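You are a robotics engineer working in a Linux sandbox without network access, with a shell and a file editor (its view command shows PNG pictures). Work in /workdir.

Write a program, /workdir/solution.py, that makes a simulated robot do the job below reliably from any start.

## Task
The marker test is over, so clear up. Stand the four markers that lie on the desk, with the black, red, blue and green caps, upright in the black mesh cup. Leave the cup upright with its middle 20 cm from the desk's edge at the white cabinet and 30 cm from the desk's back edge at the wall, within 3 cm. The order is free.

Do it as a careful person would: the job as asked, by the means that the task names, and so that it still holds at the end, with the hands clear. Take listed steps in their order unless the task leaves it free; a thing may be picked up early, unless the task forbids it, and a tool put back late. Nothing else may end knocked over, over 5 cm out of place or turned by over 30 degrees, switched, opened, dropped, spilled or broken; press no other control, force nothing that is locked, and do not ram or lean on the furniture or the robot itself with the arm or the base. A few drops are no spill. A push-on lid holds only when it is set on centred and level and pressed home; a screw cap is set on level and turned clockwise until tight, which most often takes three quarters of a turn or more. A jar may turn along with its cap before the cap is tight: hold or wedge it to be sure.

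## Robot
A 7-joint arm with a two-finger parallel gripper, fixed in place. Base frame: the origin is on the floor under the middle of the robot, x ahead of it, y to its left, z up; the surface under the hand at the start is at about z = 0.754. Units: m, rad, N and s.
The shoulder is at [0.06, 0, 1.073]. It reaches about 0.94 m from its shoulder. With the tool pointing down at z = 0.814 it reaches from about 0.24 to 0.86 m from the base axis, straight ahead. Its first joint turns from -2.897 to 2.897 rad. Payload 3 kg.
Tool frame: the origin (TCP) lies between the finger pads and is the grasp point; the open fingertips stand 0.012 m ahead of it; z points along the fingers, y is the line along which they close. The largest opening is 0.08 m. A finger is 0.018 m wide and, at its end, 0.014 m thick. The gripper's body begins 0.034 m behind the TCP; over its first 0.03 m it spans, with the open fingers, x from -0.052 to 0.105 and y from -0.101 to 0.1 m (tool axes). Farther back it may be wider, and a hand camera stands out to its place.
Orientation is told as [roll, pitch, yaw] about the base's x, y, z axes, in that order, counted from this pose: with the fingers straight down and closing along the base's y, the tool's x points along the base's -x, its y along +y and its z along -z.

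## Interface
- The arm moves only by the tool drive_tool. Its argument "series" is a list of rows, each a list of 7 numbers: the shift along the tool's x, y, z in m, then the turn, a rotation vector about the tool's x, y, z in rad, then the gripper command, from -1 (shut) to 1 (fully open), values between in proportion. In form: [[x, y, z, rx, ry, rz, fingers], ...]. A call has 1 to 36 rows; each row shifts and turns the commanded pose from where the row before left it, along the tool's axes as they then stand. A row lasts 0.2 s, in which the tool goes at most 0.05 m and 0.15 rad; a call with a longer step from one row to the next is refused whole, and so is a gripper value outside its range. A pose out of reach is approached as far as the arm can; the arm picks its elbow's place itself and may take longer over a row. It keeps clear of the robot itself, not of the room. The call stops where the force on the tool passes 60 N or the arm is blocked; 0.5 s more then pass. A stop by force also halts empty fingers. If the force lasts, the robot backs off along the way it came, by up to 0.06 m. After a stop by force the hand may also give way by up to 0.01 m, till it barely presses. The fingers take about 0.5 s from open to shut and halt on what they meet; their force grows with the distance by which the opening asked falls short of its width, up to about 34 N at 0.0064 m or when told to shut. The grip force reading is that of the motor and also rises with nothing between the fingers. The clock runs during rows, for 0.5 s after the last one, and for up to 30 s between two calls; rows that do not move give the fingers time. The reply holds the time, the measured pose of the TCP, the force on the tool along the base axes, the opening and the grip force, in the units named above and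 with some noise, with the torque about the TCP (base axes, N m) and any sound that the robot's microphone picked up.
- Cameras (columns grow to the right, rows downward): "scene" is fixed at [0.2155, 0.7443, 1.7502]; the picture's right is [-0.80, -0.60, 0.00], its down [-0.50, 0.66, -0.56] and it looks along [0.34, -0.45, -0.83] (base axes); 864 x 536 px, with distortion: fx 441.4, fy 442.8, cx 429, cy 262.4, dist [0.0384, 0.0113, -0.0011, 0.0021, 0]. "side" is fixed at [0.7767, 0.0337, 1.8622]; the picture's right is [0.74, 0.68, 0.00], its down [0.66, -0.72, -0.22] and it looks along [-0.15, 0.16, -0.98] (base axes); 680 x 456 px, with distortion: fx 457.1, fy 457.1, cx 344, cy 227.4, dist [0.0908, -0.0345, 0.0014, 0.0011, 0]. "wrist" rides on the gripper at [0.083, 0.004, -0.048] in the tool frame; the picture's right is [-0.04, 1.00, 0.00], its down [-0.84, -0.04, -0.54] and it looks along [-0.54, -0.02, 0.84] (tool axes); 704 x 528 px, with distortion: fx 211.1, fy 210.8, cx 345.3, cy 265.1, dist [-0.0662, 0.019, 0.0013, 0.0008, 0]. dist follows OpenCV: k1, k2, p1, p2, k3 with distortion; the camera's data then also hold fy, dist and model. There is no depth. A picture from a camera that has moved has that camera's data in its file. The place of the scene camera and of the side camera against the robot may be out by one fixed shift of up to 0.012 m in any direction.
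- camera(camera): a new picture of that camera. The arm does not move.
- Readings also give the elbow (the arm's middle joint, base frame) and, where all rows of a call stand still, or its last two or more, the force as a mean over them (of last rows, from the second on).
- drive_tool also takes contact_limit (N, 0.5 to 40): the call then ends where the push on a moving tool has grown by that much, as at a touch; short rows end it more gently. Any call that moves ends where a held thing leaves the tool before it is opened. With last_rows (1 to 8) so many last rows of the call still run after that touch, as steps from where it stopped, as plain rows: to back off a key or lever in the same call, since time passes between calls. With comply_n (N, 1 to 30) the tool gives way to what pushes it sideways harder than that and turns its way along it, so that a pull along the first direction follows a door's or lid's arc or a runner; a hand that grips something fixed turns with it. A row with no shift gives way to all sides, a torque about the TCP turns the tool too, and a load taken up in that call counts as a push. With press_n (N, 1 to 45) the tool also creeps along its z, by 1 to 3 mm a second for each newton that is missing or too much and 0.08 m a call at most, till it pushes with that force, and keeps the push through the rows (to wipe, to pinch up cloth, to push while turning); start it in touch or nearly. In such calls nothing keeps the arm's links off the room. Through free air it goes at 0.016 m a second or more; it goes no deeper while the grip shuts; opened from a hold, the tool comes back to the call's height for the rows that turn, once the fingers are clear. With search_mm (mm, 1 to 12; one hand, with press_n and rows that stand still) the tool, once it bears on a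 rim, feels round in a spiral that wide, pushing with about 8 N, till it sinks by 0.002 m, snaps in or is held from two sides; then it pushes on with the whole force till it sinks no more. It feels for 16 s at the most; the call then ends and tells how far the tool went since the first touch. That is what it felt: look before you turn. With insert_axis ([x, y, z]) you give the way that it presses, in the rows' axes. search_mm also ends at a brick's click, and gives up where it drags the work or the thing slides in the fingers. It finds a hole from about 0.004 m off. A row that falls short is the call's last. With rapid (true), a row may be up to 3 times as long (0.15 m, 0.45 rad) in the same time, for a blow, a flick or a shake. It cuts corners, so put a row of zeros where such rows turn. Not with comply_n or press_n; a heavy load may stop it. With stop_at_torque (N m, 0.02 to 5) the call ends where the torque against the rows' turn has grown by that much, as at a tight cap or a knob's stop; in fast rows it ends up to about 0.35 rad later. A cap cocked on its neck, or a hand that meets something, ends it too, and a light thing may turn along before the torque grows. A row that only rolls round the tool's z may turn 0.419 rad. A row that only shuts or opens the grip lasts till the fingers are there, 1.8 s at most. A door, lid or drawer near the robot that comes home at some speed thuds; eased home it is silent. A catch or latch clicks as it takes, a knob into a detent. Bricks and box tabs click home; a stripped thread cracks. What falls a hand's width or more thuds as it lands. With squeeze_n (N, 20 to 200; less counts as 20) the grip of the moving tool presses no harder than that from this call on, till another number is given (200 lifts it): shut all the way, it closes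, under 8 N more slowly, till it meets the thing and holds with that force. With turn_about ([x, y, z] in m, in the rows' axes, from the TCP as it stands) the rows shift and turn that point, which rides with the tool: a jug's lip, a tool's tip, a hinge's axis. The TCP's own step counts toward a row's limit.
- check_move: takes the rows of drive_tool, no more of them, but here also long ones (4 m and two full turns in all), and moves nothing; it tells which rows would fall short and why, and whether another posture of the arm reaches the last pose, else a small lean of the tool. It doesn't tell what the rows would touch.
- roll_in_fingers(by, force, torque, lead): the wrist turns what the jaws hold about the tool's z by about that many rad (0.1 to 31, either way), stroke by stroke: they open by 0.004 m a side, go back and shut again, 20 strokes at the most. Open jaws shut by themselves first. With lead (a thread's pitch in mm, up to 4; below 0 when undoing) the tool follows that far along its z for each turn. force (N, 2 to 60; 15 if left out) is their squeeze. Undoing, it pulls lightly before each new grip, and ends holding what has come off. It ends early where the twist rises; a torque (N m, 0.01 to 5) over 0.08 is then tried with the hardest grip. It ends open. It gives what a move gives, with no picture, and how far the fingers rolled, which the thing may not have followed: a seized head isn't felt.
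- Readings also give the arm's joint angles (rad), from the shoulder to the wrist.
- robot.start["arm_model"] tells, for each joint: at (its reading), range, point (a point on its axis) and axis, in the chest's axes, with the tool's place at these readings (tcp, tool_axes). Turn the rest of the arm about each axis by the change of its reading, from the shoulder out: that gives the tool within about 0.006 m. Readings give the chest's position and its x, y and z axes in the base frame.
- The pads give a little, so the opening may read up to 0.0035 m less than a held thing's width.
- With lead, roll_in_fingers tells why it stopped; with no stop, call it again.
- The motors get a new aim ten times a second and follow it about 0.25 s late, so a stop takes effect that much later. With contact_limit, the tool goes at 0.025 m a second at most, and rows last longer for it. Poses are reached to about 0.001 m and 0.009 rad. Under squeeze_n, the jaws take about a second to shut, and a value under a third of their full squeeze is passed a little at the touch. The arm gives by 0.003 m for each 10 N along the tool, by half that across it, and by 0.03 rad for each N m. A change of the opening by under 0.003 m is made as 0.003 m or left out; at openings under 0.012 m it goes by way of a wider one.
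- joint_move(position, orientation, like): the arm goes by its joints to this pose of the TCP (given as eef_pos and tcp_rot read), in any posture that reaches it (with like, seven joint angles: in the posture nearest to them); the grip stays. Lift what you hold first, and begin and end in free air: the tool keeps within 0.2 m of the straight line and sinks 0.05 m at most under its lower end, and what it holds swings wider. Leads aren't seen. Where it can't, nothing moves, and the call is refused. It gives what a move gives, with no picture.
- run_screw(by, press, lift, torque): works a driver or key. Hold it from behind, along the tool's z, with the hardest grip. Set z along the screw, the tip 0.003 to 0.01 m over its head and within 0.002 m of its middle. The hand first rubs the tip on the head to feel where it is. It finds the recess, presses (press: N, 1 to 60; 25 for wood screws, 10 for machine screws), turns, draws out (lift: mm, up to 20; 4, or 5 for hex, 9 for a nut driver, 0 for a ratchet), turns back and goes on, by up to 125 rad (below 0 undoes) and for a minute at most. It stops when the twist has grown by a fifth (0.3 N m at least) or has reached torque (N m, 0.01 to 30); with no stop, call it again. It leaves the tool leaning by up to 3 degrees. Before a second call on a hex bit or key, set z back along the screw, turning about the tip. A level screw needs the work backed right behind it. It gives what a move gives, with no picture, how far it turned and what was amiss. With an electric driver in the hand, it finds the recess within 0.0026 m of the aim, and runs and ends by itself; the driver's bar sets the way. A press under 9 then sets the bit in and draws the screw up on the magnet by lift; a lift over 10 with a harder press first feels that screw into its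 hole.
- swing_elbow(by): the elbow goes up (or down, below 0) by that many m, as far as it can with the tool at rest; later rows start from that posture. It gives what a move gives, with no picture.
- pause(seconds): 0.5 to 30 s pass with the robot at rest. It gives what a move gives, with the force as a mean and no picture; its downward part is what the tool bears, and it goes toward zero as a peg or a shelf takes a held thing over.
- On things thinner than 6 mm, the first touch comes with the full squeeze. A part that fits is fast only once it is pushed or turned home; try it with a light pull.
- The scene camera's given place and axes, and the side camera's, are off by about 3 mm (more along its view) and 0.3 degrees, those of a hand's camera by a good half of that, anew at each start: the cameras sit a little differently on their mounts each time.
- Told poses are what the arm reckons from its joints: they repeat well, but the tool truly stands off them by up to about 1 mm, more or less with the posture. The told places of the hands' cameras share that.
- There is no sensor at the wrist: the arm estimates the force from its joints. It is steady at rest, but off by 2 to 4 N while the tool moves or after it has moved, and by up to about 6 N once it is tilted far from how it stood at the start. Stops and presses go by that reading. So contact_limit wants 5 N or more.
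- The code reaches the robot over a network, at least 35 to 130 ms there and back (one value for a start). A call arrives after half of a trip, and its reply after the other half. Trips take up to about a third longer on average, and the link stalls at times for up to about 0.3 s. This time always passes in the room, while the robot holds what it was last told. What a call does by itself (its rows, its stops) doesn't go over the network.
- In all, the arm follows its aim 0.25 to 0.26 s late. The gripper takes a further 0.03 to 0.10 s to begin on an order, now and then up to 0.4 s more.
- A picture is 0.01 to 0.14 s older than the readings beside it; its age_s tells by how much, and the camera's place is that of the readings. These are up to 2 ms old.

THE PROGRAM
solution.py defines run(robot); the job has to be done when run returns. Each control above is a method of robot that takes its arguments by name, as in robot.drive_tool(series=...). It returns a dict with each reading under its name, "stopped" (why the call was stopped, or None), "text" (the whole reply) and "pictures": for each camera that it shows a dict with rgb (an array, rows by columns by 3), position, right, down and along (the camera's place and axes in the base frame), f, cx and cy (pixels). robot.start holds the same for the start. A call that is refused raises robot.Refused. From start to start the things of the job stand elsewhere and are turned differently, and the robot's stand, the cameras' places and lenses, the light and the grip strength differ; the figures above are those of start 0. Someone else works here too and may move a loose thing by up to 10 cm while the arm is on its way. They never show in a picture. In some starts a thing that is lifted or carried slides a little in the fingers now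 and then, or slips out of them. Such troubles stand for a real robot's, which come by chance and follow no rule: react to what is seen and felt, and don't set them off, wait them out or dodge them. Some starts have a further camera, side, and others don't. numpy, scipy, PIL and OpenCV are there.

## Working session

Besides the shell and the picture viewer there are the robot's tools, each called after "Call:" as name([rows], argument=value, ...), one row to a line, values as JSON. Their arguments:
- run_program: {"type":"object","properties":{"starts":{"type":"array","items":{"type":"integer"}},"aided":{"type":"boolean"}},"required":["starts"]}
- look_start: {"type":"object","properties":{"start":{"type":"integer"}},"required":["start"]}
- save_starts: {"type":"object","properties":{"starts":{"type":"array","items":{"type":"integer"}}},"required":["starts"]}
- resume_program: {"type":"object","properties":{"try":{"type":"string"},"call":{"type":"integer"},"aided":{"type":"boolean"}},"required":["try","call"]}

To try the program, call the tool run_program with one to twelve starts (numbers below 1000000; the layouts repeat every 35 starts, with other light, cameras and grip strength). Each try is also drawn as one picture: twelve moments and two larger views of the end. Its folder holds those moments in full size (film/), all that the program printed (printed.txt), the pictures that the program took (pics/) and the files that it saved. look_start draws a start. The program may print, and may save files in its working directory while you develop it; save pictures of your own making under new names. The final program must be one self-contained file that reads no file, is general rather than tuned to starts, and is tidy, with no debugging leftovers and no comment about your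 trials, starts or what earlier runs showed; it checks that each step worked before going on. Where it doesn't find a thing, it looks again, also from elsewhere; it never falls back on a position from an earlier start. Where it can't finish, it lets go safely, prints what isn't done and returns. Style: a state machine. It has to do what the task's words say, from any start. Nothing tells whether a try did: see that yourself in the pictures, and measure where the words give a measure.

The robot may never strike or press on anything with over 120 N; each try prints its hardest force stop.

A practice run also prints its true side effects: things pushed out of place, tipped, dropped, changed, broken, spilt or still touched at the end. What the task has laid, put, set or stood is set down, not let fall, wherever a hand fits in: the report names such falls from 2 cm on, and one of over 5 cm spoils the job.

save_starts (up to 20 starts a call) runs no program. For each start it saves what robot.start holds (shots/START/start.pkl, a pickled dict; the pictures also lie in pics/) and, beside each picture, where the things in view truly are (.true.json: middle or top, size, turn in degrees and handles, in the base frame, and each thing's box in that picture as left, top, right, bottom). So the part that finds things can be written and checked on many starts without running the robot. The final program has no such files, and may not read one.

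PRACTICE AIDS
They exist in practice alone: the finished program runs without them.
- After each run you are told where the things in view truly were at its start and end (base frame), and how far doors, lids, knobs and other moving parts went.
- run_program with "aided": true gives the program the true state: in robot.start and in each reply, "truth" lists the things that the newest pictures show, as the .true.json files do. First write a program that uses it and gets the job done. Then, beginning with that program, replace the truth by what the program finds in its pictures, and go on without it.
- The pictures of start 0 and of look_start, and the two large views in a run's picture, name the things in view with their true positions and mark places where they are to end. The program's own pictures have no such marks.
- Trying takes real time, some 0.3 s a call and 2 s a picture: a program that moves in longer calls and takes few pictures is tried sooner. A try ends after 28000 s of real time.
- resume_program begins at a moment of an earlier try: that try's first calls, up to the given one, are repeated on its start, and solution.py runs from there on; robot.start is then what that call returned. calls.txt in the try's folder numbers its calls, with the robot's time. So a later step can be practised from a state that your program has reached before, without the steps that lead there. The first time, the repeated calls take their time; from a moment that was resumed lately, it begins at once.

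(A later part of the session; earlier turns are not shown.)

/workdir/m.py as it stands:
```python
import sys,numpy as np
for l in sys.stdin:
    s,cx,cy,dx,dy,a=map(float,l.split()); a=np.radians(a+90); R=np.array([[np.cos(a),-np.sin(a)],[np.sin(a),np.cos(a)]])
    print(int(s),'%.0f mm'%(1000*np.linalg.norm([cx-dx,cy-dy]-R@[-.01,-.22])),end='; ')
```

Call:
run_program(starts=[187,188,189,190,191,192,193,194,196,197,206])

```text
start 187: the program ran to its end; ended at 244 s after 159 calls; force stops 0; side effects: none; picture: runs/029_start187/film.png
truly, at the start (base frame, m): mesh pen cup middle [0.623, -0.024, 0.794], turned -110.0 degrees; wooden desk top [0.721, 0.31, 0.744], turned -87.0 degrees; black-capped marker middle [0.5, 0.35, 0.752], turned -87.0 degrees; red-capped marker middle [0.597, 0.435, 0.752], turned -87.0 degrees; blue-capped marker middle [0.469, 0.149, 0.752], turned -87.0 degrees; green-capped marker middle [0.535, 0.252, 0.752], turned -87.0 degrees; marker cap middle [0.41, 0.146, 0.752], turned -87.0 degrees; marker cap middle [0.476, 0.249, 0.752], turned -87.0 degrees; marker cap middle [0.441, 0.348, 0.752], turned -87.0 degrees
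truly, at the end (base frame, m): mesh pen cup middle [0.715, 0.095, 0.794], turned -114.0 degrees; wooden desk top [0.721, 0.31, 0.744], turned -87.0 degrees; black-capped marker middle [0.724, 0.118, 0.816], turned 42.0 degrees; red-capped marker middle [0.689, 0.097, 0.816], turned 43.0 degrees; blue-capped marker middle [0.739, 0.094, 0.816], turned 42.0 degrees; green-capped marker middle [0.705, 0.07, 0.816], turned 42.0 degrees; marker cap middle [0.688, 0.097, 0.876], turned 43.0 degrees; marker cap middle [0.723, 0.118, 0.876], turned 42.0 degrees; marker cap middle [0.704, 0.071, 0.876], turned 42.0 degrees; marker cap middle [0.739, 0.094, 0.876], turned 42.0 degrees; folded paper middle [0.842, 0.164, 0.744], its own corners [[0.777, 0.197, 0.744], [0.781, 0.126, 0.745], [0.905, 0.129, 0.745], [0.901, 0.205, 0.744]], 39% lying open
Done: the four markers stand in the cup, and the cup is in its place.

start 188: the program ran to its end; ended at 246 s after 157 calls; force stops 0; side effects: none; picture: runs/029_start188/film.png
truly, at the start (base frame, m): mesh pen cup middle [0.876, 0.223, 0.807], turned 14.0 degrees; wooden desk top [0.625, 0.39, 0.756], turned -84.0 degrees; black-capped marker middle [0.403, 0.417, 0.764], turned -84.0 degrees; red-capped marker middle [0.494, 0.507, 0.764], turned -84.0 degrees; blue-capped marker middle [0.384, 0.214, 0.764], turned -84.0 degrees; green-capped marker middle [0.443, 0.32, 0.764], turned -84.0 degrees; marker cap middle [0.384, 0.314, 0.765], turned -84.0 degrees; marker cap middle [0.325, 0.207, 0.765], turned -84.0 degrees; marker cap middle [0.344, 0.41, 0.765], turned -84.0 degrees; marker cap middle [0.435, 0.501, 0.765], turned -84.0 degrees
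truly, at the end (base frame, m): mesh pen cup middle [0.637, 0.174, 0.807], turned 12.0 degrees; wooden desk top [0.625, 0.39, 0.756], turned -84.0 degrees; black-capped marker middle [0.642, 0.2, 0.829], turned 41.0 degrees; red-capped marker middle [0.612, 0.173, 0.829], turned 41.0 degrees; blue-capped marker middle [0.666, 0.175, 0.829], turned 38.0 degrees; green-capped marker middle [0.63, 0.151, 0.829], turned 41.0 degrees; marker cap middle [0.612, 0.174, 0.888], turned 41.0 degrees; marker cap middle [0.641, 0.201, 0.888], turned 41.0 degrees; marker cap middle [0.629, 0.152, 0.888], turned 41.0 degrees; marker cap middle [0.666, 0.175, 0.888], turned 38.0 degrees; folded paper middle [0.755, 0.251, 0.757], its own corners [[0.689, 0.281, 0.756], [0.697, 0.21, 0.758], [0.82, 0.22, 0.758], [0.812, 0.296, 0.756]], 39% lying open
Done: the four markers stand in the cup, and the cup is in its place.

start 189: the program ran to its end; ended at 239 s after 159 calls; force stops 0; side effects: none; picture: runs/029_start189/film.png
truly, at the start (base frame, m): mesh pen cup middle [0.59, -0.081, 0.801], turned 135.0 degrees; wooden desk top [0.724, 0.261, 0.75], turned -93.0 degrees; black-capped marker middle [0.508, 0.321, 0.758], turned -93.0 degrees; red-capped marker middle [0.612, 0.396, 0.758], turned -93.0 degrees; blue-capped marker middle [0.458, 0.123, 0.758], turned -93.0 degrees; green-capped marker middle [0.533, 0.22, 0.758], turned -93.0 degrees; marker cap middle [0.399, 0.126, 0.759], turned -93.0 degrees; marker cap middle [0.474, 0.223, 0.759], turned -93.0 degrees
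truly, at the end (base frame, m): mesh pen cup middle [0.698, 0.045, 0.801], turned 133.0 degrees; wooden desk top [0.724, 0.261, 0.75], turned -93.0 degrees; black-capped marker middle [0.708, 0.068, 0.823], turned 34.0 degrees; red-capped marker middle [0.672, 0.049, 0.823], turned 28.0 degrees; blue-capped marker middle [0.723, 0.041, 0.823], turned 28.0 degrees; green-capped marker middle [0.686, 0.021, 0.823], turned 32.0 degrees; marker cap middle [0.672, 0.05, 0.882], turned 28.0 degrees; marker cap middle [0.708, 0.069, 0.882], turned 34.0 degrees; marker cap middle [0.685, 0.022, 0.882], turned 32.0 degrees; marker cap middle [0.722, 0.042, 0.882], turned 28.0 degrees; folded paper middle [0.831, 0.104, 0.751], its own corners [[0.77, 0.143, 0.75], [0.767, 0.072, 0.752], [0.89, 0.063, 0.752], [0.894, 0.139, 0.75]], 39% lying open
Done: the four markers stand in the cup, and the cup is in its place.

start 190: the program ran to its end; ended at 249 s after 166 calls; force stops 0; side effects: none; picture: runs/029_start190/film.png
truly, at the start (base frame, m): mesh pen cup middle [0.85, 0.054, 0.797], turned -143.0 degrees; wooden desk top [0.726, 0.338, 0.746], turned -87.0 degrees; black-capped marker middle [0.505, 0.376, 0.754], turned -87.0 degrees; red-capped marker middle [0.601, 0.462, 0.754], turned -87.0 degrees; blue-capped marker middle [0.476, 0.175, 0.754], turned -87.0 degrees; green-capped marker middle [0.54, 0.278, 0.754], turned -87.0 degrees; marker cap middle [0.416, 0.172, 0.755], turned -87.0 degrees; marker cap middle [0.481, 0.275, 0.755], turned -87.0 degrees; marker cap middle [0.446, 0.373, 0.755], turned -87.0 degrees
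truly, at the end (base frame, m): mesh pen cup middle [0.725, 0.116, 0.797], turned -148.0 degrees; wooden desk top [0.726, 0.338, 0.746], turned -87.0 degrees; black-capped marker middle [0.732, 0.143, 0.819], turned 33.0 degrees; red-capped marker middle [0.699, 0.119, 0.819], turned 34.0 degrees; blue-capped marker middle [0.75, 0.116, 0.819], turned 36.0 degrees; green-capped marker middle [0.716, 0.092, 0.819], turned 34.0 degrees; marker cap middle [0.698, 0.12, 0.878], turned 34.0 degrees; marker cap middle [0.732, 0.144, 0.878], turned 33.0 degrees; marker cap middle [0.716, 0.093, 0.878], turned 34.0 degrees; marker cap middle [0.75, 0.116, 0.878], turned 36.0 degrees; folded paper middle [0.848, 0.193, 0.747], its own corners [[0.783, 0.226, 0.746], [0.788, 0.154, 0.748], [0.912, 0.158, 0.748], [0.907, 0.235, 0.746]], 39% lying open
Done: the four markers stand in the cup, and the cup is in its place.

start 191: the program ran to its end; ended at 241 s after 161 calls; force stops 0; side effects: none; picture: runs/029_start191/film.png
truly, at the start (base frame, m): mesh pen cup middle [0.804, 0.086, 0.799], turned -56.0 degrees; wooden desk top [0.747, 0.342, 0.748], turned -90.0 degrees; black-capped marker middle [0.528, 0.392, 0.756], turned -90.0 degrees; red-capped marker middle [0.628, 0.472, 0.756], turned -90.0 degrees; blue-capped marker middle [0.488, 0.192, 0.756], turned -90.0 degrees; green-capped marker middle [0.558, 0.292, 0.756], turned -90.0 degrees; marker cap middle [0.469, 0.392, 0.757], turned -90.0 degrees; marker cap middle [0.499, 0.292, 0.757], turned -90.0 degrees; marker cap middle [0.569, 0.472, 0.757], turned -90.0 degrees; marker cap middle [0.429, 0.192, 0.757], turned -90.0 degrees
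truly, at the end (base frame, m): mesh pen cup middle [0.734, 0.127, 0.799], turned -58.0 degrees; wooden desk top [0.747, 0.342, 0.748], turned -90.0 degrees; black-capped marker middle [0.742, 0.153, 0.821], turned 28.0 degrees; red-capped marker middle [0.706, 0.132, 0.821], turned 34.0 degrees; blue-capped marker middle [0.758, 0.128, 0.821], turned 34.0 degrees; green-capped marker middle [0.724, 0.104, 0.821], turned 35.0 degrees; marker cap middle [0.706, 0.133, 0.88], turned 34.0 degrees; marker cap middle [0.741, 0.154, 0.88], turned 28.0 degrees; marker cap middle [0.724, 0.105, 0.88], turned 35.0 degrees; marker cap middle [0.758, 0.128, 0.88], turned 34.0 degrees; folded paper middle [0.861, 0.19, 0.749], its own corners [[0.798, 0.226, 0.748], [0.799, 0.155, 0.75], [0.923, 0.152, 0.75], [0.922, 0.229, 0.748]], 39% lying open
Done: the four markers stand in the cup, and the cup is in its place.

start 192: the program ran to its end; ended at 233 s after 161 calls; force stops 0; side effects: none; picture: runs/029_start192/film.png
truly, at the start (base frame, m): mesh pen cup middle [0.78, -0.048, 0.8], turned 179.0 degrees; wooden desk top [0.712, 0.282, 0.749], turned -92.0 degrees; black-capped marker middle [0.495, 0.338, 0.757], turned -92.0 degrees; red-capped marker middle [0.598, 0.415, 0.757], turned -92.0 degrees; blue-capped marker middle [0.449, 0.139, 0.757], turned -92.0 degrees; green-capped marker middle [0.522, 0.237, 0.757], turned -92.0 degrees; marker cap middle [0.39, 0.141, 0.758], turned -92.0 degrees
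truly, at the end (base frame, m): mesh pen cup middle [0.694, 0.064, 0.8], turned 177.0 degrees; wooden desk top [0.712, 0.282, 0.749], turned -92.0 degrees; black-capped marker middle [0.703, 0.085, 0.822], turned 31.0 degrees; red-capped marker middle [0.668, 0.067, 0.822], turned 31.0 degrees; blue-capped marker middle [0.718, 0.061, 0.822], turned 28.0 degrees; green-capped marker middle [0.681, 0.04, 0.822], turned 26.0 degrees; marker cap middle [0.668, 0.067, 0.881], turned 31.0 degrees; marker cap middle [0.703, 0.086, 0.881], turned 31.0 degrees; marker cap middle [0.681, 0.04, 0.881], turned 26.0 degrees; marker cap middle [0.718, 0.062, 0.881], turned 28.0 degrees; folded paper middle [0.822, 0.127, 0.75], its own corners [[0.76, 0.165, 0.749], [0.758, 0.093, 0.751], [0.882, 0.087, 0.751], [0.884, 0.163, 0.749]], 39% lying open
Done: the four markers stand in the cup, and the cup is in its place.

start 193: the program ran to its end; ended at 235 s after 160 calls; force stops 0; side effects: none; picture: runs/029_start193/film.png
truly, at the start (base frame, m): mesh pen cup middle [0.638, 0.056, 0.791], turned 92.0 degrees; wooden desk top [0.779, 0.32, 0.74], turned -94.0 degrees; black-capped marker middle [0.564, 0.383, 0.748], turned -94.0 degrees; red-capped marker middle [0.669, 0.457, 0.748], turned -94.0 degrees; blue-capped marker middle [0.512, 0.186, 0.748], turned -94.0 degrees; green-capped marker middle [0.588, 0.281, 0.748], turned -94.0 degrees; marker cap middle [0.505, 0.387, 0.749], turned -94.0 degrees; marker cap middle [0.453, 0.189, 0.749], turned -94.0 degrees; marker cap middle [0.529, 0.285, 0.749], turned -94.0 degrees
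truly, at the end (base frame, m): mesh pen cup middle [0.753, 0.102, 0.791], turned 91.0 degrees; wooden desk top [0.779, 0.32, 0.74], turned -94.0 degrees; black-capped marker middle [0.762, 0.128, 0.813], turned 33.0 degrees; red-capped marker middle [0.724, 0.11, 0.813], turned 30.0 degrees; blue-capped marker middle [0.773, 0.106, 0.813], turned 31.0 degrees; green-capped marker middle [0.743, 0.078, 0.813], turned 35.0 degrees; marker cap middle [0.724, 0.111, 0.872], turned 30.0 degrees; marker cap middle [0.761, 0.128, 0.872], turned 33.0 degrees; marker cap middle [0.742, 0.079, 0.872], turned 35.0 degrees; marker cap middle [0.773, 0.106, 0.872], turned 31.0 degrees; folded paper middle [0.884, 0.161, 0.741], its own corners [[0.823, 0.201, 0.74], [0.819, 0.13, 0.742], [0.943, 0.12, 0.742], [0.947, 0.196, 0.74]], 39% lying open
Done: the four markers stand in the cup, and the cup is in its place.

start 194: the program ran to its end; ended at 238 s after 158 calls; force stops 0; side effects: none; picture: runs/029_start194/film.png
truly, at the start (base frame, m): mesh pen cup middle [0.905, 0.087, 0.792], turned -114.0 degrees; wooden desk top [0.748, 0.342, 0.742], turned -90.0 degrees; black-capped marker middle [0.529, 0.391, 0.749], turned -90.0 degrees; red-capped marker middle [0.629, 0.472, 0.749], turned -90.0 degrees; blue-capped marker middle [0.49, 0.191, 0.749], turned -90.0 degrees; green-capped marker middle [0.56, 0.291, 0.749], turned -90.0 degrees; marker cap middle [0.431, 0.191, 0.75], turned -90.0 degrees; marker cap middle [0.501, 0.291, 0.75], turned -90.0 degrees
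truly, at the end (base frame, m): mesh pen cup middle [0.738, 0.124, 0.792], turned -111.0 degrees; wooden desk top [0.748, 0.342, 0.742], turned -90.0 degrees; black-capped marker middle [0.744, 0.15, 0.814], turned 36.0 degrees; red-capped marker middle [0.71, 0.126, 0.814], turned 41.0 degrees; blue-capped marker middle [0.763, 0.126, 0.814], turned 43.0 degrees; green-capped marker middle [0.725, 0.099, 0.814], turned 49.0 degrees; marker cap middle [0.71, 0.127, 0.874], turned 41.0 degrees; marker cap middle [0.743, 0.15, 0.873], turned 36.0 degrees; marker cap middle [0.725, 0.1, 0.873], turned 49.0 degrees; marker cap middle [0.763, 0.127, 0.873], turned 43.0 degrees; folded paper middle [0.864, 0.191, 0.742], its own corners [[0.8, 0.227, 0.742], [0.801, 0.156, 0.743], [0.925, 0.153, 0.743], [0.924, 0.23, 0.742]], 39% lying open
Done: the four markers stand in the cup, and the cup is in its place.

start 196: the program ran to its end; ended at 241 s after 159 calls; force stops 0; side effects: none; picture: runs/029_start196/film.png
truly, at the start (base frame, m): mesh pen cup middle [0.627, -0.022, 0.811], turned -148.0 degrees; wooden desk top [0.672, 0.321, 0.76], turned -88.0 degrees; black-capped marker middle [0.451, 0.363, 0.768], turned -88.0 degrees; red-capped marker middle [0.548, 0.447, 0.768], turned -88.0 degrees; blue-capped marker middle [0.419, 0.161, 0.768], turned -88.0 degrees; green-capped marker middle [0.485, 0.264, 0.768], turned -88.0 degrees; marker cap middle [0.36, 0.159, 0.769], turned -88.0 degrees
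truly, at the end (base frame, m): mesh pen cup middle [0.666, 0.104, 0.811], turned -151.0 degrees; wooden desk top [0.672, 0.321, 0.76], turned -88.0 degrees; black-capped marker middle [0.672, 0.13, 0.833], turned 34.0 degrees; red-capped marker middle [0.638, 0.108, 0.833], turned 32.0 degrees; blue-capped marker middle [0.689, 0.105, 0.833], turned 34.0 degrees; green-capped marker middle [0.657, 0.081, 0.833], turned 38.0 degrees; marker cap middle [0.638, 0.108, 0.892], turned 32.0 degrees; marker cap middle [0.671, 0.13, 0.892], turned 34.0 degrees; marker cap middle [0.657, 0.081, 0.892], turned 38.0 degrees; marker cap middle [0.689, 0.106, 0.892], turned 34.0 degrees; folded paper middle [0.792, 0.175, 0.761], its own corners [[0.727, 0.208, 0.76], [0.731, 0.137, 0.762], [0.855, 0.139, 0.762], [0.851, 0.216, 0.76]], 39% lying open
Done: the four markers stand in the cup, and the cup is in its place.

start 197: the program ran to its end; ended at 242 s after 161 calls; force stops 0; side effects: none; picture: runs/029_start197/film.png
truly, at the start (base frame, m): mesh pen cup middle [0.919, 0.087, 0.792], turned 143.0 degrees; wooden desk top [0.683, 0.337, 0.742], turned -87.0 degrees; black-capped marker middle [0.461, 0.374, 0.749], turned -87.0 degrees; red-capped marker middle [0.556, 0.46, 0.749], turned -87.0 degrees; blue-capped marker middle [0.433, 0.172, 0.749], turned -87.0 degrees; green-capped marker middle [0.497, 0.276, 0.749], turned -87.0 degrees; marker cap middle [0.374, 0.168, 0.75], turned -87.0 degrees
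truly, at the end (base frame, m): mesh pen cup middle [0.685, 0.118, 0.792], turned 142.0 degrees; wooden desk top [0.683, 0.337, 0.742], turned -87.0 degrees; black-capped marker middle [0.69, 0.144, 0.814], turned 40.0 degrees; red-capped marker middle [0.658, 0.12, 0.814], turned 39.0 degrees; blue-capped marker middle [0.709, 0.118, 0.814], turned 34.0 degrees; green-capped marker middle [0.675, 0.093, 0.814], turned 34.0 degrees; marker cap middle [0.658, 0.12, 0.874], turned 39.0 degrees; marker cap middle [0.69, 0.145, 0.873], turned 40.0 degrees; marker cap middle [0.675, 0.094, 0.873], turned 34.0 degrees; marker cap middle [0.708, 0.119, 0.873], turned 34.0 degrees; folded paper middle [0.806, 0.193, 0.742], its own corners [[0.74, 0.225, 0.742], [0.745, 0.154, 0.743], [0.869, 0.158, 0.743], [0.864, 0.235, 0.742]], 39% lying open
Done: the four markers stand in the cup, and the cup is in its place.

start 206: the program ran to its end; ended at 246 s after 161 calls; force stops 0; side effects: none; picture: runs/029_start206/film.png
truly, at the start (base frame, m): mesh pen cup middle [0.852, 0.105, 0.803], turned 50.0 degrees; wooden desk top [0.727, 0.407, 0.753], turned -87.0 degrees; black-capped marker middle [0.506, 0.445, 0.761], turned -87.0 degrees; red-capped marker middle [0.601, 0.531, 0.761], turned -87.0 degrees; blue-capped marker middle [0.477, 0.243, 0.761], turned -87.0 degrees; green-capped marker middle [0.541, 0.347, 0.761], turned -87.0 degrees; marker cap middle [0.447, 0.442, 0.761], turned -87.0 degrees
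truly, at the end (base frame, m): mesh pen cup middle [0.731, 0.186, 0.803], turned 50.0 degrees; wooden desk top [0.727, 0.407, 0.753], turned -87.0 degrees; black-capped marker middle [0.735, 0.215, 0.825], turned 41.0 degrees; red-capped marker middle [0.704, 0.189, 0.825], turned 44.0 degrees; blue-capped marker middle [0.755, 0.194, 0.825], turned 41.0 degrees; green-capped marker middle [0.724, 0.163, 0.825], turned 40.0 degrees; marker cap middle [0.703, 0.19, 0.885], turned 44.0 degrees; marker cap middle [0.735, 0.216, 0.885], turned 41.0 degrees; marker cap middle [0.724, 0.163, 0.885], turned 40.0 degrees; marker cap middle [0.754, 0.194, 0.885], turned 41.0 degrees; folded paper middle [0.85, 0.262, 0.754], its own corners [[0.784, 0.295, 0.753], [0.789, 0.224, 0.754], [0.913, 0.228, 0.754], [0.908, 0.304, 0.753]], 39% lying open
Done: the four markers stand in the cup, and the cup is in its place.
```

```bash
cd /workdir && python m.py <<E
175 .718 .166 .722 .385 -88
176 .679 .11 .679 .333 -88
177 .702 .073 .711 .292 -89
178 .73 .076 .739 .292 -90
179 .724 .057 .752 .269 -94
180 .687 .21 .679 .431 -84
181 .689 .122 .693 .34 -88
182 .666 .057 .702 .27 -96
183 .721 .111 .732 .331 -90
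184 .727 .047 .766 .267 -97
185 .715 .128 .716 .348 -87
186 .651 .164 .643 .384 -84
187 .715 .095 .721 .31 -87
188 .637 .174 .625 .39 -84
189 .698 .045 .724 .261 -93
190 .725 .116 .726 .338 -87
191 .734 .127 .747 .342 -90
192 .694 .064 .712 .282 -92
193 .753 .102 .779 .32 -94
194 .738 .124 .748 .342 -90
196 .666 .104 .672 .321 -88
197 .685 .118 .683 .337 -87
206 .731 .186 .727 .407 -87
E
echo; for r in runs/027_* runs/028_* runs/029_*; do echo -n "$r $(wc -l < $r/calls.txt); "; done; echo; ls runs/028_start180 runs/028_start180/pics | head -80; head -70 runs/028_start180/calls.txt | cut -c1-170
```

```text
175 2 mm; 176 4 mm; 177 3 mm; 178 4 mm; 179 7 mm; 180 5 mm; 181 3 mm; 182 6 mm; 183 1 mm; 184 4 mm; 185 3 mm; 186 5 mm; 187 9 mm; 188 4 mm; 189 6 mm; 190 3 mm; 191 6 mm; 192 2 mm; 193 1 mm; 194 2 mm; 196 5 mm; 197 1 mm; 206 3 mm; 
runs/027_start195 191; runs/027_start198 164; runs/027_start199 169; runs/027_start200 158; runs/027_start201 159; runs/027_start202 161; runs/027_start203 160; runs/027_start204 160; runs/027_start205 156; runs/027_start207 166; runs/027_start208 158; runs/027_start209 160; runs/028_start175 165; runs/028_start176 160; runs/028_start177 160; runs/028_start178 159; runs/028_start179 159; runs/028_start180 176; runs/028_start181 159; runs/028_start182 158; runs/028_start183 162; runs/028_start184 159; runs/028_start185 164; runs/028_start186 164; runs/029_start187 159; runs/029_start188 157; runs/029_start189 159; runs/029_start190 166; runs/029_start191 161; runs/029_start192 161; runs/029_start193 160; runs/029_start194 158; runs/029_start196 159; runs/029_start197 161; runs/029_start206 161; 
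runs/028_start180:
calls.txt
film
film.png
pics
printed.txt
solution.py

runs/028_start180/pics:
000_scene.json
000_scene.png
000_side.json
000_side.png
000_wrist.json
000_wrist.png
001_scene.json
001_scene.png
002_side.json
002_side.png
004_wrist.json
004_wrist.png
022_wrist.json
022_wrist.png
025_wrist.json
025_wrist.png
027_wrist.json
027_wrist.png
038_wrist.json
038_wrist.png
040_wrist.json
040_wrist.png
043_wrist.json
043_wrist.png
060_wrist.json
060_wrist.png
065_wrist.json
065_wrist.png
067_wrist.json
067_wrist.png
071_wrist.json
071_wrist.png
076_wrist.json
076_wrist.png
078_wrist.json
078_wrist.png
081_wrist.json
081_wrist.png
089_wrist.json
089_wrist.png
091_wrist.json
091_wrist.png
095_wrist.json
095_wrist.png
100_wrist.json
100_wrist.png
102_wrist.json
102_wrist.png
106_wrist.json
106_wrist.png
112_wrist.json
112_wrist.png
116_wrist.json
116_wrist.png
119_wrist.json
119_wrist.png
127_wrist.json
127_wrist.png
129_wrist.json
129_wrist.png
132_wrist.json
132_wrist.png
137_wrist.json
137_wrist.png
139_wrist.json
139_wrist.png
143_wrist.json
143_wrist.png
148_wrist.json
148_wrist.png
151_wrist.json
1 0.1 s camera
2 0.3 s camera
3 2.8 s joint_move
4 2.8 s camera
5 4.2 s joint_move
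6 5.8 s joint_move
7 7.2 s joint_move
8 8.1 s joint_move
9 9.2 s drive_tool
10 15.7 s drive_tool
11 16.4 s drive_tool
12 18.1 s drive_tool
13 18.8 s drive_tool
14 20.0 s drive_tool
15 21.1 s joint_move
16 23.3 s joint_move
17 24.2 s joint_move
18 25.4 s drive_tool
19 25.5 s camera
20 27.6 s joint_move
21 27.6 s camera
22 28.9 s joint_move
23 29.0 s camera
24 30.3 s drive_tool
25 33.5 s drive_tool
26 35.0 s drive_tool
27 36.4 s drive_tool
28 37.8 s drive_tool
29 38.7 s drive_tool
30 40.5 s drive_tool
31 41.5 s drive_tool
32 41.6 s camera
33 42.6 s joint_move
34 42.7 s camera
35 43.9 s joint_move
36 43.9 s camera
37 46.6 s drive_tool
38 49.8 s drive_tool
39 51.2 s drive_tool
40 52.5 s drive_tool
41 55.4 s drive_tool
42 60.6 s drive_tool
43 61.4 s drive_tool
44 62.9 s drive_tool
45 63.7 s drive_tool
46 64.6 s drive_tool
47 66.4 s drive_tool
48 67.4 s drive_tool
49 67.4 s camera
50 69.4 s drive_tool
51 71.2 s joint_move
52 72.6 s joint_move
53 72.7 s camera
54 74.8 s joint_move
55 74.8 s camera
56 78.0 s drive_tool
57 79.7 s drive_tool
58 79.8 s camera
59 81.5 s drive_tool
60 83.7 s joint_move
61 85.6 s joint_move
62 85.7 s camera
63 87.7 s joint_move
64 87.8 s camera
65 95.8 s drive_tool
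66 95.9 s camera
67 97.4 s drive_tool
68 98.7 s drive_tool
69 99.6 s drive_tool
70 103.2 s drive_tool
```

View /workdir/runs/029_start206/film.png

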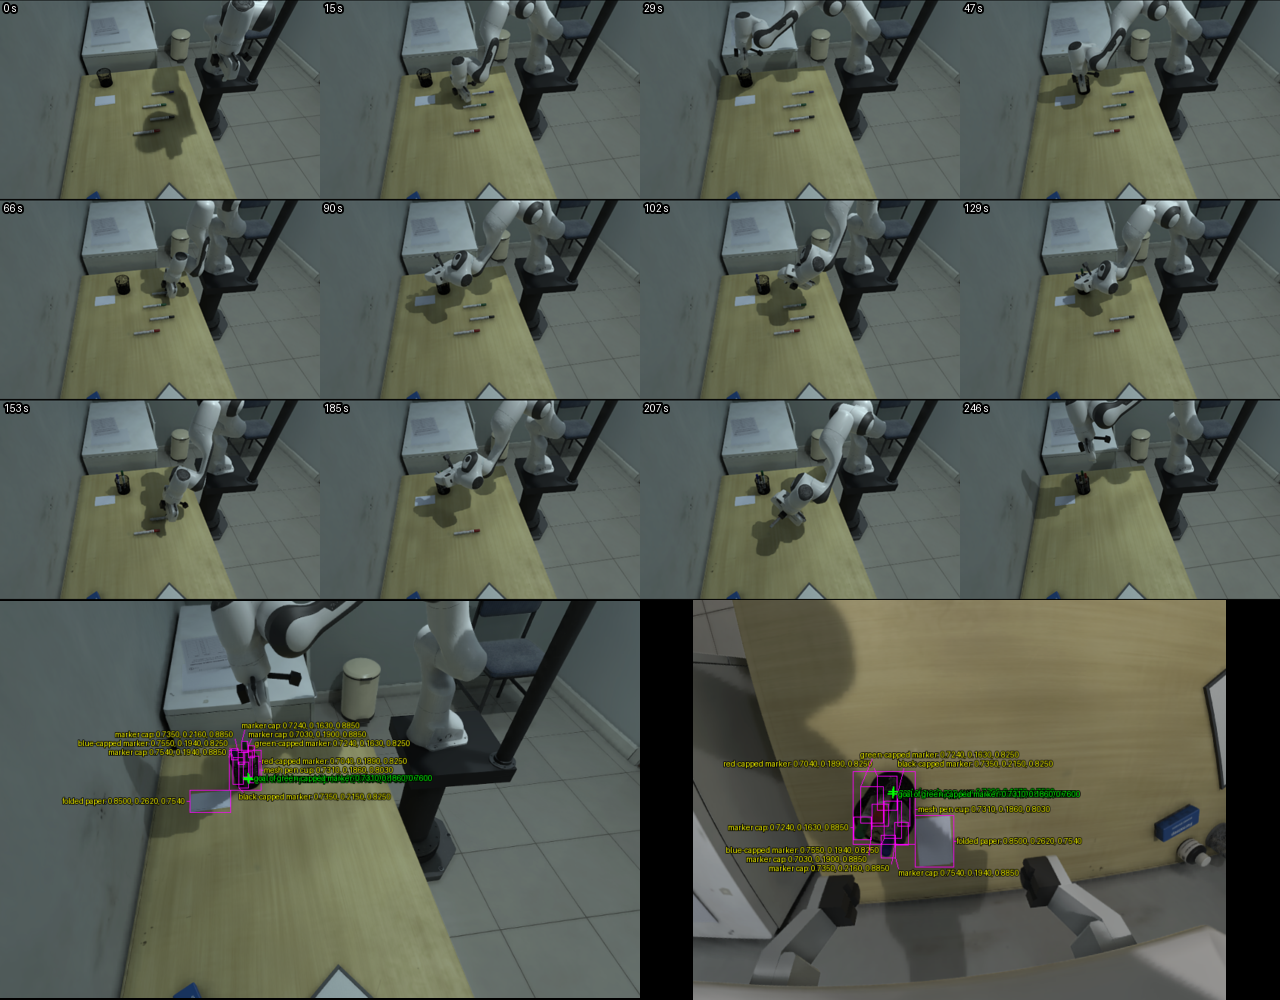

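View /workdir/runs/027_start195/film.png

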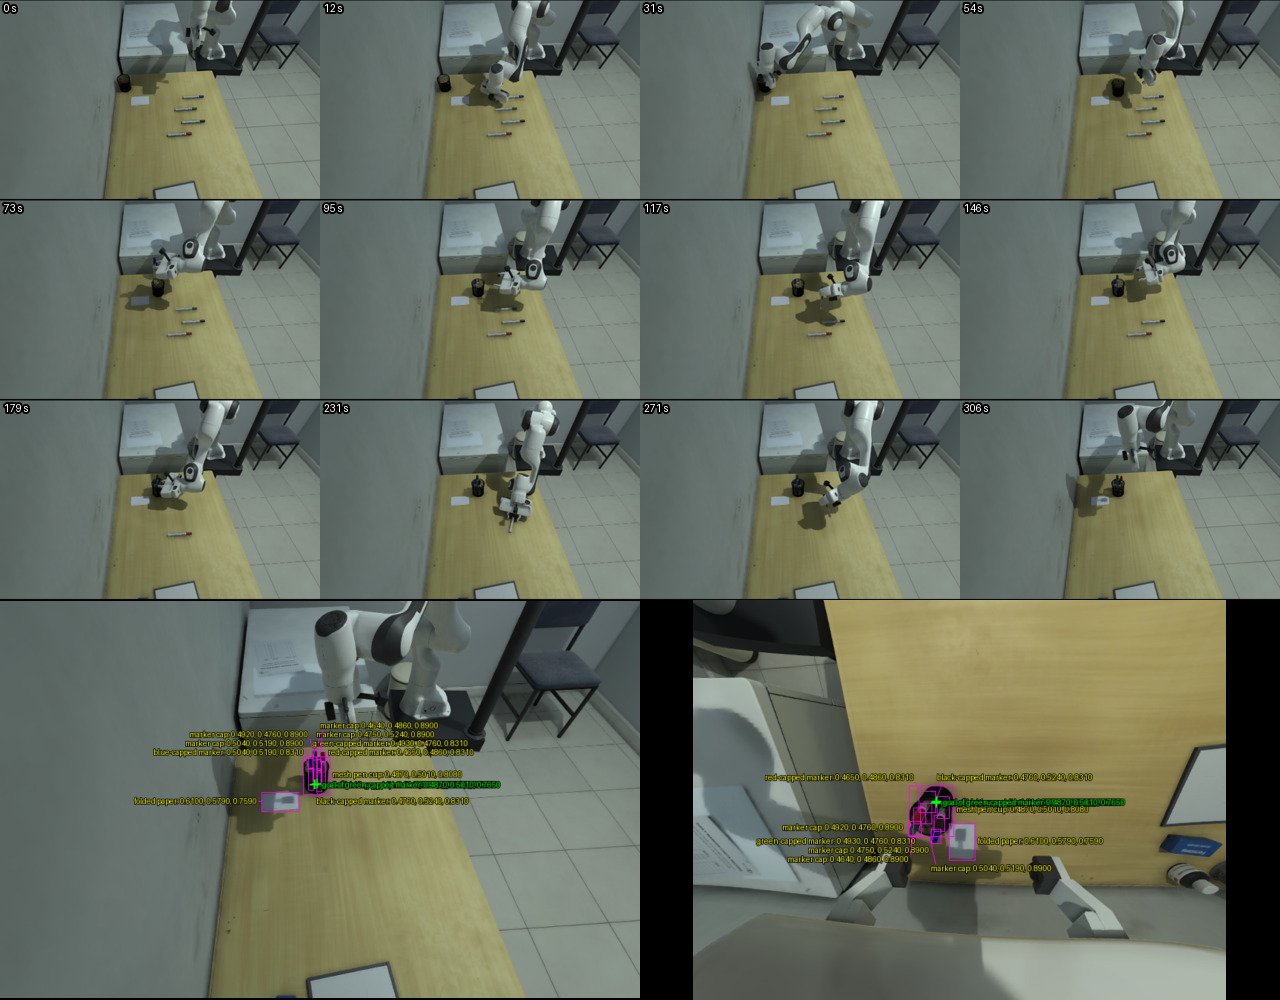

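```bash
cd /workdir && for r in runs/027_* runs/028_* runs/029_*; do echo -n "${r#runs/} "; awk '{c=$4; s=(c=="camera")?"c":(c=="joint_move")?"J":(c=="drive_tool")?"d":substr(c,1,1); printf "%s", s}' $r/calls.txt; echo; done; grep -n "def \|^class " solution.py
```

```text
027_start195 ccJcJddddddJdcJcJcddddddddddddcdJJcJcddcdJJJcJcdcdddddJcJcJJcdJJJcJcddcdJJJcJJJcdcdddddJcJcJJcdJJJcJcddcdJJJcJcdcdddddJcJcJJcdJJcJcdddcdJJdddJJJJJdcJJcJcJJcdJJcJcddcdJJcJJJcdcdddddJcJcJJcJJJc
027_start198 ccJJcJddddddJdcJcJcJcJcJcddddddddddddcdJJcJcddcdJJcJcdcdddddJcJcJJcdJJcJcddcdJJJcJJJcdcdddddJcJcJJcdJJcJcddcdJJJcJcdcdddddJcJcJJcdJJcJcddcdJJcJJJcdcdddddJcJcJJcJJJc
027_start199 ccJcJJddddddJdcJcJJcJcJcJcJcddddddddddddcdJcJcddcdJJcJcdcdddddJcJcJJcdJJcJcddddcdJJJcJJJcdcdddddJcJcJJcdJJcJcddcdJJJcJcdcdddddJcJcJJcdJJcJcddcdJJJcJJJcdcdddddJcJcJJcJJJc
027_start200 ccJcJJddddddJdcJcJcddddddddddddcdJcJcddcdJJcJcdcdddddJcJcJJcdJJcJcddcdJJJcJJJcdcdddddJcJcJJcdJJcJcddcdJJJcJcdcdddddJcJcJJcdJJcJcddcdJJJcJJJcdcdddddJcJcJJcJJJc
027_start201 ccJcJJddddddJdcJcJcddddddddddddcdJJcJcddcdJJcJcdcdddddJcJcJJcdJJcJcddcdJJJcJJJcdcdddddJcJcJJcdJJcJcddcdJJJcJcdcdddddJcJcJJcdJJcJcddcdJJJcJJJcdcdddddJcJcJJcJJJc
027_start202 ccJcJJddddddJdcJcJcJcddddddddddddcdJJcJcddcdJJcJcdcdddddJcJcJJcdJJcJcddcdJJJcJJJcdcdddddJcJcJJcdJJcJcddcdJJJcJcdcdddddJcJcJJcdJJcJcddcdJJJcJJJcdcdddddJcJcJJcJJJc
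027_start203 ccJcJJddddddJdcJcJcJcddddddddddddcdJcJcddcdJJcJcdcdddddJcJcJJcdJJcJcddcdJJJcJJJcdcdddddJcJcJJcdJJcJcddcdJJJcJcdcdddddJcJcJJcdJJcJcddcdJJJcJJJcdcdddddJcJcJJcJJJc
027_start204 ccJcJJddddddJJdcJJcJcddddddddddddcdJcJJcddcdJJcJcdcdddddJcJcJJcdJJcJcddcdJJJcJJJcdcdddddJcJcJJcdJJcJcddcdJJJcJcdcdddddJcJcJJcdJJcJcddcdJJcJJJcdcdddddJcJcJJcJJJc
027_start205 ccJcJJddddddJJdcJcJcddddddddddddcdJcJJcddcdJJcJcdcdddddJcJcJcdJJcJcddcdJJJcJJJcdcdddddJcJcJcdJJcJcddcdJJJcJcdcdddddJcJcJcdJJcJcddcdJJJcJJJcdcdddddJcJcJcJJJc
027_start207 ccJJcJJddddddJdcJcJcJcJcJcddddddddddddcdJJcJcddcdJJcJcdcdddddJcJcJJcdJJcJcddcdJJJcJJJcdcdddddJcJcJJcdJJcJcddcdJJJcJcdcdddddJcJcJJcdJJcJcddcdJJJcJJJcdcdddddJcJcJJcJJJc
027_start208 ccJcJddddddJdcJcJcddddddddddddcdJcJcddcdJJJcJcdcdddddJcJcJJcdJJcJcddcdJJJcJJJcdcdddddJcJcJJcdJJcJcddcdJJJcJcdcdddddJcJcJJcdJJcJcddcdJJJcJJJcdcdddddJcJcJJcJJJc
027_start209 ccJcJJddddddJdcJcJcddddddddddddcdJJcJcddcdJJJcJcdcdddddJcJcJJcdJJcJcddcdJJJcJJJcdcdddddJcJcJJcdJJcJcddcdJJJcJcdcdddddJcJcJJcdJJcJcddcdJJJcJJJcdcdddddJcJcJJcJJJc
028_start175 ccJJcJJddddddJdcJcJcddddddddddddcdJcJcddcdJJcJcdcdddddJcJcJJcdJJcJcddcdJJJcJJJcdcdddddJcJcJJcdJJcJcddcdJJJcJJJcdcdddddJcJcJJcdJJcJcddcdJJJcJJJJcdcdddddJJJJcJcJJcJJJc
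028_start176 ccJcJJddddddJdcJcJcddddddddddddcdJJcJJcddcdJJcJcdcdddddJcJcJJcdJJcJcddcdJJJcJJJcdcdddddJcJcJJcdJJcJcddcdJJJcJcdcdddddJcJcJJcdJJcJcddcdJJJcJJJcdcdddddJcJcJJcJJJc
028_start177 ccJcJJddddddJdcJcJcJcddddddddddddcdJJcJcddcdJJcJcdcdddddJcJcJJcdJJcJcddcdJJJcJJJcdcdddddJcJcJJcdJJcJcddcdJJJcJcdcdddddJcJcJJcdJJcJcddcdJJcJJJcdcdddddJcJcJJcJJJc
028_start178 ccJJcJJddddddJdcJcJcddddddddddddcdJcJcddcdJJcJcdcdddddJcJcJJcdJJcJcddcdJJJcJJJcdcdddddJcJcJJcdJJcJcddcdJJJcJcdcdddddJcJcJJcdJJcJcddcdJJJcJJJcdcdddddJcJcJJcJJJc
028_start179 ccJJcJddddddJdcJcJcddddddddddddcdJJcJcddcdJJcJcdcdddddJcJcJJcdJJcJcddcdJJJcJJJcdcdddddJcJcJJcdJJcJcddcdJJJcJcdcdddddJcJcJJcdJJcJcddcdJJJcJJJcdcdddddJcJcJJcJJJc
028_start180 ccJcJJJJddddddJJJdcJcJcddddddddcJcJcddddddddddddcdJJcJcddcdJJcJcdcdddddJcJcJJcdJJcJcddcdJJJcJJJcdcdddddJcJcJJcdJJcJcddcdJJJcJcdcdddddJcJcJJcdJJcJcddcdJJJcJJJcdcdddddJcJcJJcJJJc
028_start181 ccJcJJddddddJdcJcJcddddddddddddcdJJcJcddcdJJcJcdcdddddJcJcJJcdJJcJcddcdJJJcJJJcdcdddddJcJcJJcdJJcJcddcdJJJcJcdcdddddJcJcJJcdJJcJcddcdJJJcJJJcdcdddddJcJcJJcJJJc
028_start182 ccJcJJddddddJdcJcJcJcddddddddddddcdJJcJJcddcdJJcJcdcdddddJcJcJcdJJcJcddcdJJJcJJJcdcdddddJcJcJcdJJcJcddcdJJJcJcdcdddddJcJcJcdJJcJcddcdJJJcJJJcdcdddddJcJcJcJJJc
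028_start183 ccJJcJJddddddJdcJcJcJcddddddddddddcdJJcJcddcdJJcJcdcdddddJcJcJJcdJJcJcddcdJJJcJJJcdcdddddJcJcJJcdJJcJcddcdJJJcJcdcdddddJcJcJJcdJJcJcddcdJJJcJJJcdcdddddJcJcJJcJJJc
028_start184 ccJcJJddddddJdcJcJcddddddddddddcdJJcJcddcdJJcJcdcdddddJcJcJJcdJJcJcddcdJJJcJJJcdcdddddJcJcJJcdJJcJcddcdJJJcJcdcdddddJcJcJJcdJJcJcddcdJJJcJJJcdcdddddJcJcJJcJJJc
028_start185 ccJcJddddddJdcJcJcJcJcJcddddddddddddcdJJcJcddcdJJcJcdcdddddJcJcJJcdJJcJcddcdJJJcJJJcdcdddddJcJcJJcdJJcJcddcdJJJcJcdcdddddJcJcJJcdJJcJcddcdJJJcJJJcdcdddddJcJcJJcJJJc
028_start186 ccJJcJJddddddJdcJcJJcJcddddddddddddcdJJcJJcddcdJJcJcdcdddddJcJcJJcdJJcJcddcdJJJcJJJcdcdddddJcJcJJcdJJcJcddcdJJJcJcdcdddddJcJcJJcdJJcJcddcdJJJcJJJcdcdddddJcJcJJcJJJc
029_start187 ccJJcJJddddddJdcJcJcddddddddddddcdJJcJcddcdJJcJcdcdddddJcJcJJcdJJcJcddcdJJJcJJJcdcdddddJcJcJJcdJJcJcddcdJJJcJcdcdddddJcJcJJcdJJcJcddcdJJcJJJcdcdddddJcJcJJcJJJc
029_start188 ccJcJJddddddJJdcJcJcddddddddddddcdJcJJcddcdJJJcJcdcdddddJcJcJcdJJcJcddcdJJJcJJJcdcdddddJcJcJcdJJcJcddcdJJJcJcdcdddddJcJcJcdJJcJcddcdJJJcJJJcdcdddddJcJcJcJJJc
029_start189 ccJcJJddddddJdcJcJcddddddddddddcdJJcJcddcdJJcJcdcdddddJcJcJJcdJJcJcddcdJJJcJJJcdcdddddJcJcJJcdJJcJcddcdJJJcJcdcdddddJcJcJJcdJJcJcddcdJJJcJJJcdcdddddJcJcJJcJJJc
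029_start190 ccJJcJJddddddJdcJcJcJcJcJcddddddddddddcdJJcJcddcdJJcJcdcdddddJcJcJJcdJJcJcddcdJJJcJJJcdcdddddJcJcJJcdJJcJcddcdJJJcJcdcdddddJcJcJJcdJJcJcddcdJJJcJJJcdcdddddJcJcJJcJJJc
029_start191 ccJcJJddddddJdcJcJcJcddddddddddddcdJJcJcddcdJJcJcdcdddddJcJcJJcdJJcJcddcdJJJcJJJcdcdddddJcJcJJcdJJcJcddcdJJJcJcdcdddddJcJcJJcdJJcJcddcdJJJcJJJcdcdddddJcJcJJcJJJc
029_start192 ccJcJJddddddJdcJcJcJcddddddddddddcdJJcJcddcdJJcJcdcdddddJcJcJJcdJJcJcddcdJJJcJJJcdcdddddJcJcJJcdJJcJcddcdJJJcJcdcdddddJcJcJJcdJJcJcddcdJJJcJJJcdcdddddJcJcJJcJJJc
029_start193 ccJcJddddddJdcJcJcJcddddddddddddcdJJcJcddcdJJcJcdcdddddJcJcJJcdJJcJcddcdJJJcJJJcdcdddddJcJcJJcdJJcJcddcdJJJcJcdcdddddJcJcJJcdJJcJcddcdJJJcJJJcdcdddddJcJcJJcJJJc
029_start194 ccJcJJddddddJdcJcJcddddddddddddcdJcJcddcdJJcJcdcdddddJcJcJJcdJJcJcddcdJJJcJJJcdcdddddJcJcJJcdJJcJcddcdJJJcJcdcdddddJcJcJJcdJJcJcddcdJJJcJJJcdcdddddJcJcJJcJJJc
029_start196 ccJcJJddddddJdcJcJcddddddddddddcdJJcJcddcdJJcJcdcdddddJcJcJJcdJJcJcddcdJJJcJJJcdcdddddJcJcJJcdJJcJcddcdJJJcJcdcdddddJcJcJJcdJJcJcddcdJJJcJJJcdcdddddJcJcJJcJJJc
029_start197 ccJcJJddddddJJdcJcJcJcddddddddddddcdJcJcddcdJJcJcdcdddddJcJcJJcdJJcJcddcdJJJcJJJcdcdddddJcJcJJcdJJcJcddcdJJJcJcdcdddddJcJcJJcdJJcJcddcdJJJcJJJcdcdddddJcJcJJcJJJc
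029_start206 ccJcJJddddddJdcJcJcJcddddddddddddcdJJcJcddcdJJcJcdcdddddJcJcJJcdJJcJcddcdJJJcJJJcdcdddddJcJcJJcdJJcJcddcdJJJcJcdcdddddJcJcJJcdJJcJcddcdJJJcJJJcdcdddddJcJcJJcJJJc
35:def unit(vector):
39:def level(heading):
44:def circle(count):
48:def heading_of(vector):
52:def flat_length(vector):
56:def turn(axis, angle):
62:def turn_onto(source, target):
68:def rotation_vector(matrix):
72:def ramp(value, zero, one):
76:def lattice(*ranges):
80:class Pose(namedtuple("Pose", "place axes")):
83:    def to_base(self, points):
86:    def to_local(self, points):
89:    def shifted(self, by):
92:    def backed(self, by):
96:class Rod(namedtuple("Rod", "foot axis")):
99:    def at(self, heights):
102:    def carried_by(self, pose):
105:    def seen_from(self, pose):
108:    def shifted(self, by):
111:    def distance_to(self, other):
115:    def rings(self, outline):
119:    def gap(self, points):
132:def frustum(*faces):
144:def finger_solids(opening):
153:def hand_solids(opening):
158:def hand_faces(opening):
162:def hand_gap(points, opening):
167:def hand_axes(heading, tilt):
172:def between_fingers(marker):
182:class View:
185:    def __init__(self, picture, hidden_by=()):
199:    def hide(self, solids):
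208:    def classify(self, rgb):
225:    def project(self, points):
230:    def faces(self, point):
233:    def cast(self, pixels, height):
238:    def read(self, image, points):
242:def read_pixels(image, pixels):
246:def wood_in_plane(view, height, cell=0.004):
262:def find_desk(views, height, rough=False):
272:    def edge(outward, nearest, farthest):
292:def silhouette(view, points):
300:def across_outline(view, points, offsets, count):
311:def edges_near(view, points, reach, contrast):
320:    def step(image):
330:def darker_inside(view, step):
334:def other_colour(view, step):
338:def any_change(view, step):
342:def fit_outline(view, shapes, guess, spread, reaches, contrast):
352:    def misses(change, found):
366:def spots_under(view, mask, desk, height, spacing):
375:def find_cup(view, desk, expected=None):
385:    def darkness(points, fewest):
400:def shows_cup_floor(view, cup):
408:def lying_marker(desk, x, y, heading):
414:def find_marker(view, desk, colour):
424:    def strip(image, alongs, aside):
428:    def ridge(image, alongs):
445:def shows_marker(view, marker, colour):
447:    def share(image, start, end, aside=0.0):
462:def find_held(view, tool, colour, expected, changes):
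469:    def marker(change):
476:    def step_across(heights, angles, inner, outer):
501:def find_inside(views, cup, colour):
503:    def floor(spacing):
513:    def strip(view, image, heights, aside):
518:    def ridge(view, image, heights):
538:class Trouble(Exception):
542:class Chain:
545:    def __init__(self, start):
556:    def bearing(self, point):
559:    def forward(self, angles):
569:    def solve(self, pose, seed):
587:    def posture(self, pose, near):
596:class Arm:
599:    def __init__(self, robot):
606:    def note(self, reply):
613:    def look(self, camera="wrist"):
617:    def drive(self, rows, **options):
621:    def set_fingers(self, opening, **options):
626:    def glide(self, pose, step=0.02, **options):
637:    def feel_towards(self, pose, step=0.004):
641:    def rise(self, by, step=0.02):
644:    def travel(self, pose, clearance):
659:    def ways_to(self, pose, end):
661:        def between(share, lift):
673:    def move_joints(self, pose, angles):
697:class Room:
700:    def __init__(self, chain):
708:    def goal(self):
711:    def furniture_gap(self, points):
717:    def balls(self, with_cup=True):
729:    def hand_clearance(self, tool, opening, with_cup=True):
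734:    def clearance(self, angles, opening, held):
745:    def in_reach(self, first, *further):
750:    def cup_grasp(self):
765:    def marker_grasp(self, marker, grip=BARREL_GRIP, swerve=0.0, tilt=GRIP_TILT):
774:    def any_marker_grasp(self, marker):
783:    def resting_pose(self, grasp, held):
800:    def facing_cup(self, swerve, back, left, height):
809:    def standing_pose(self, held, spot, heading, height):
817:    def place_in_cup(self, held, blocked):
861:class Job:
864:    def __init__(self, robot):
881:    def run(self):
896:    def survey(self):
915:    def measure_desk(self):
942:    def take_stock(self):
960:    def choose(self):
975:    def take_cup(self):
999:    def carry_cup(self):
1013:    def take_marker(self):
1045:    def bring_marker(self):
1060:    def lower_marker(self):
1077:    def release_marker(self):
1088:    def lay_marker_down(self):
1101:    def inspect_cup(self):
1117:    def final_check(self):
1125:    def recover(self):
1132:    def give_up(self):
1146:    def travel(self, pose):
1150:    def approach(self, pose, step=0.004):
1162:    def overlook(self, lookout):
1170:    def views_of_desk(self):
1176:    def unseen_colours(self):
1179:    def note_cup(self, cup):
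1186:    def cup_is_placed(self):
1190:    def first_doubt(self, place):
1195:    def measure_sight_error(self):
1201:    def look_at_held(self):
1209:    def cap_shift(self, view, seen):
1215:    def hangs_over_cup(self):
1221:    def foot_height(self):
1224:    def holds_cup(self):
1227:    def holds_marker(self):
1230:    def check_hold(self):
1234:    def set_cup_down(self):
1245:    def free_hand(self):
1256:def run(robot):
```

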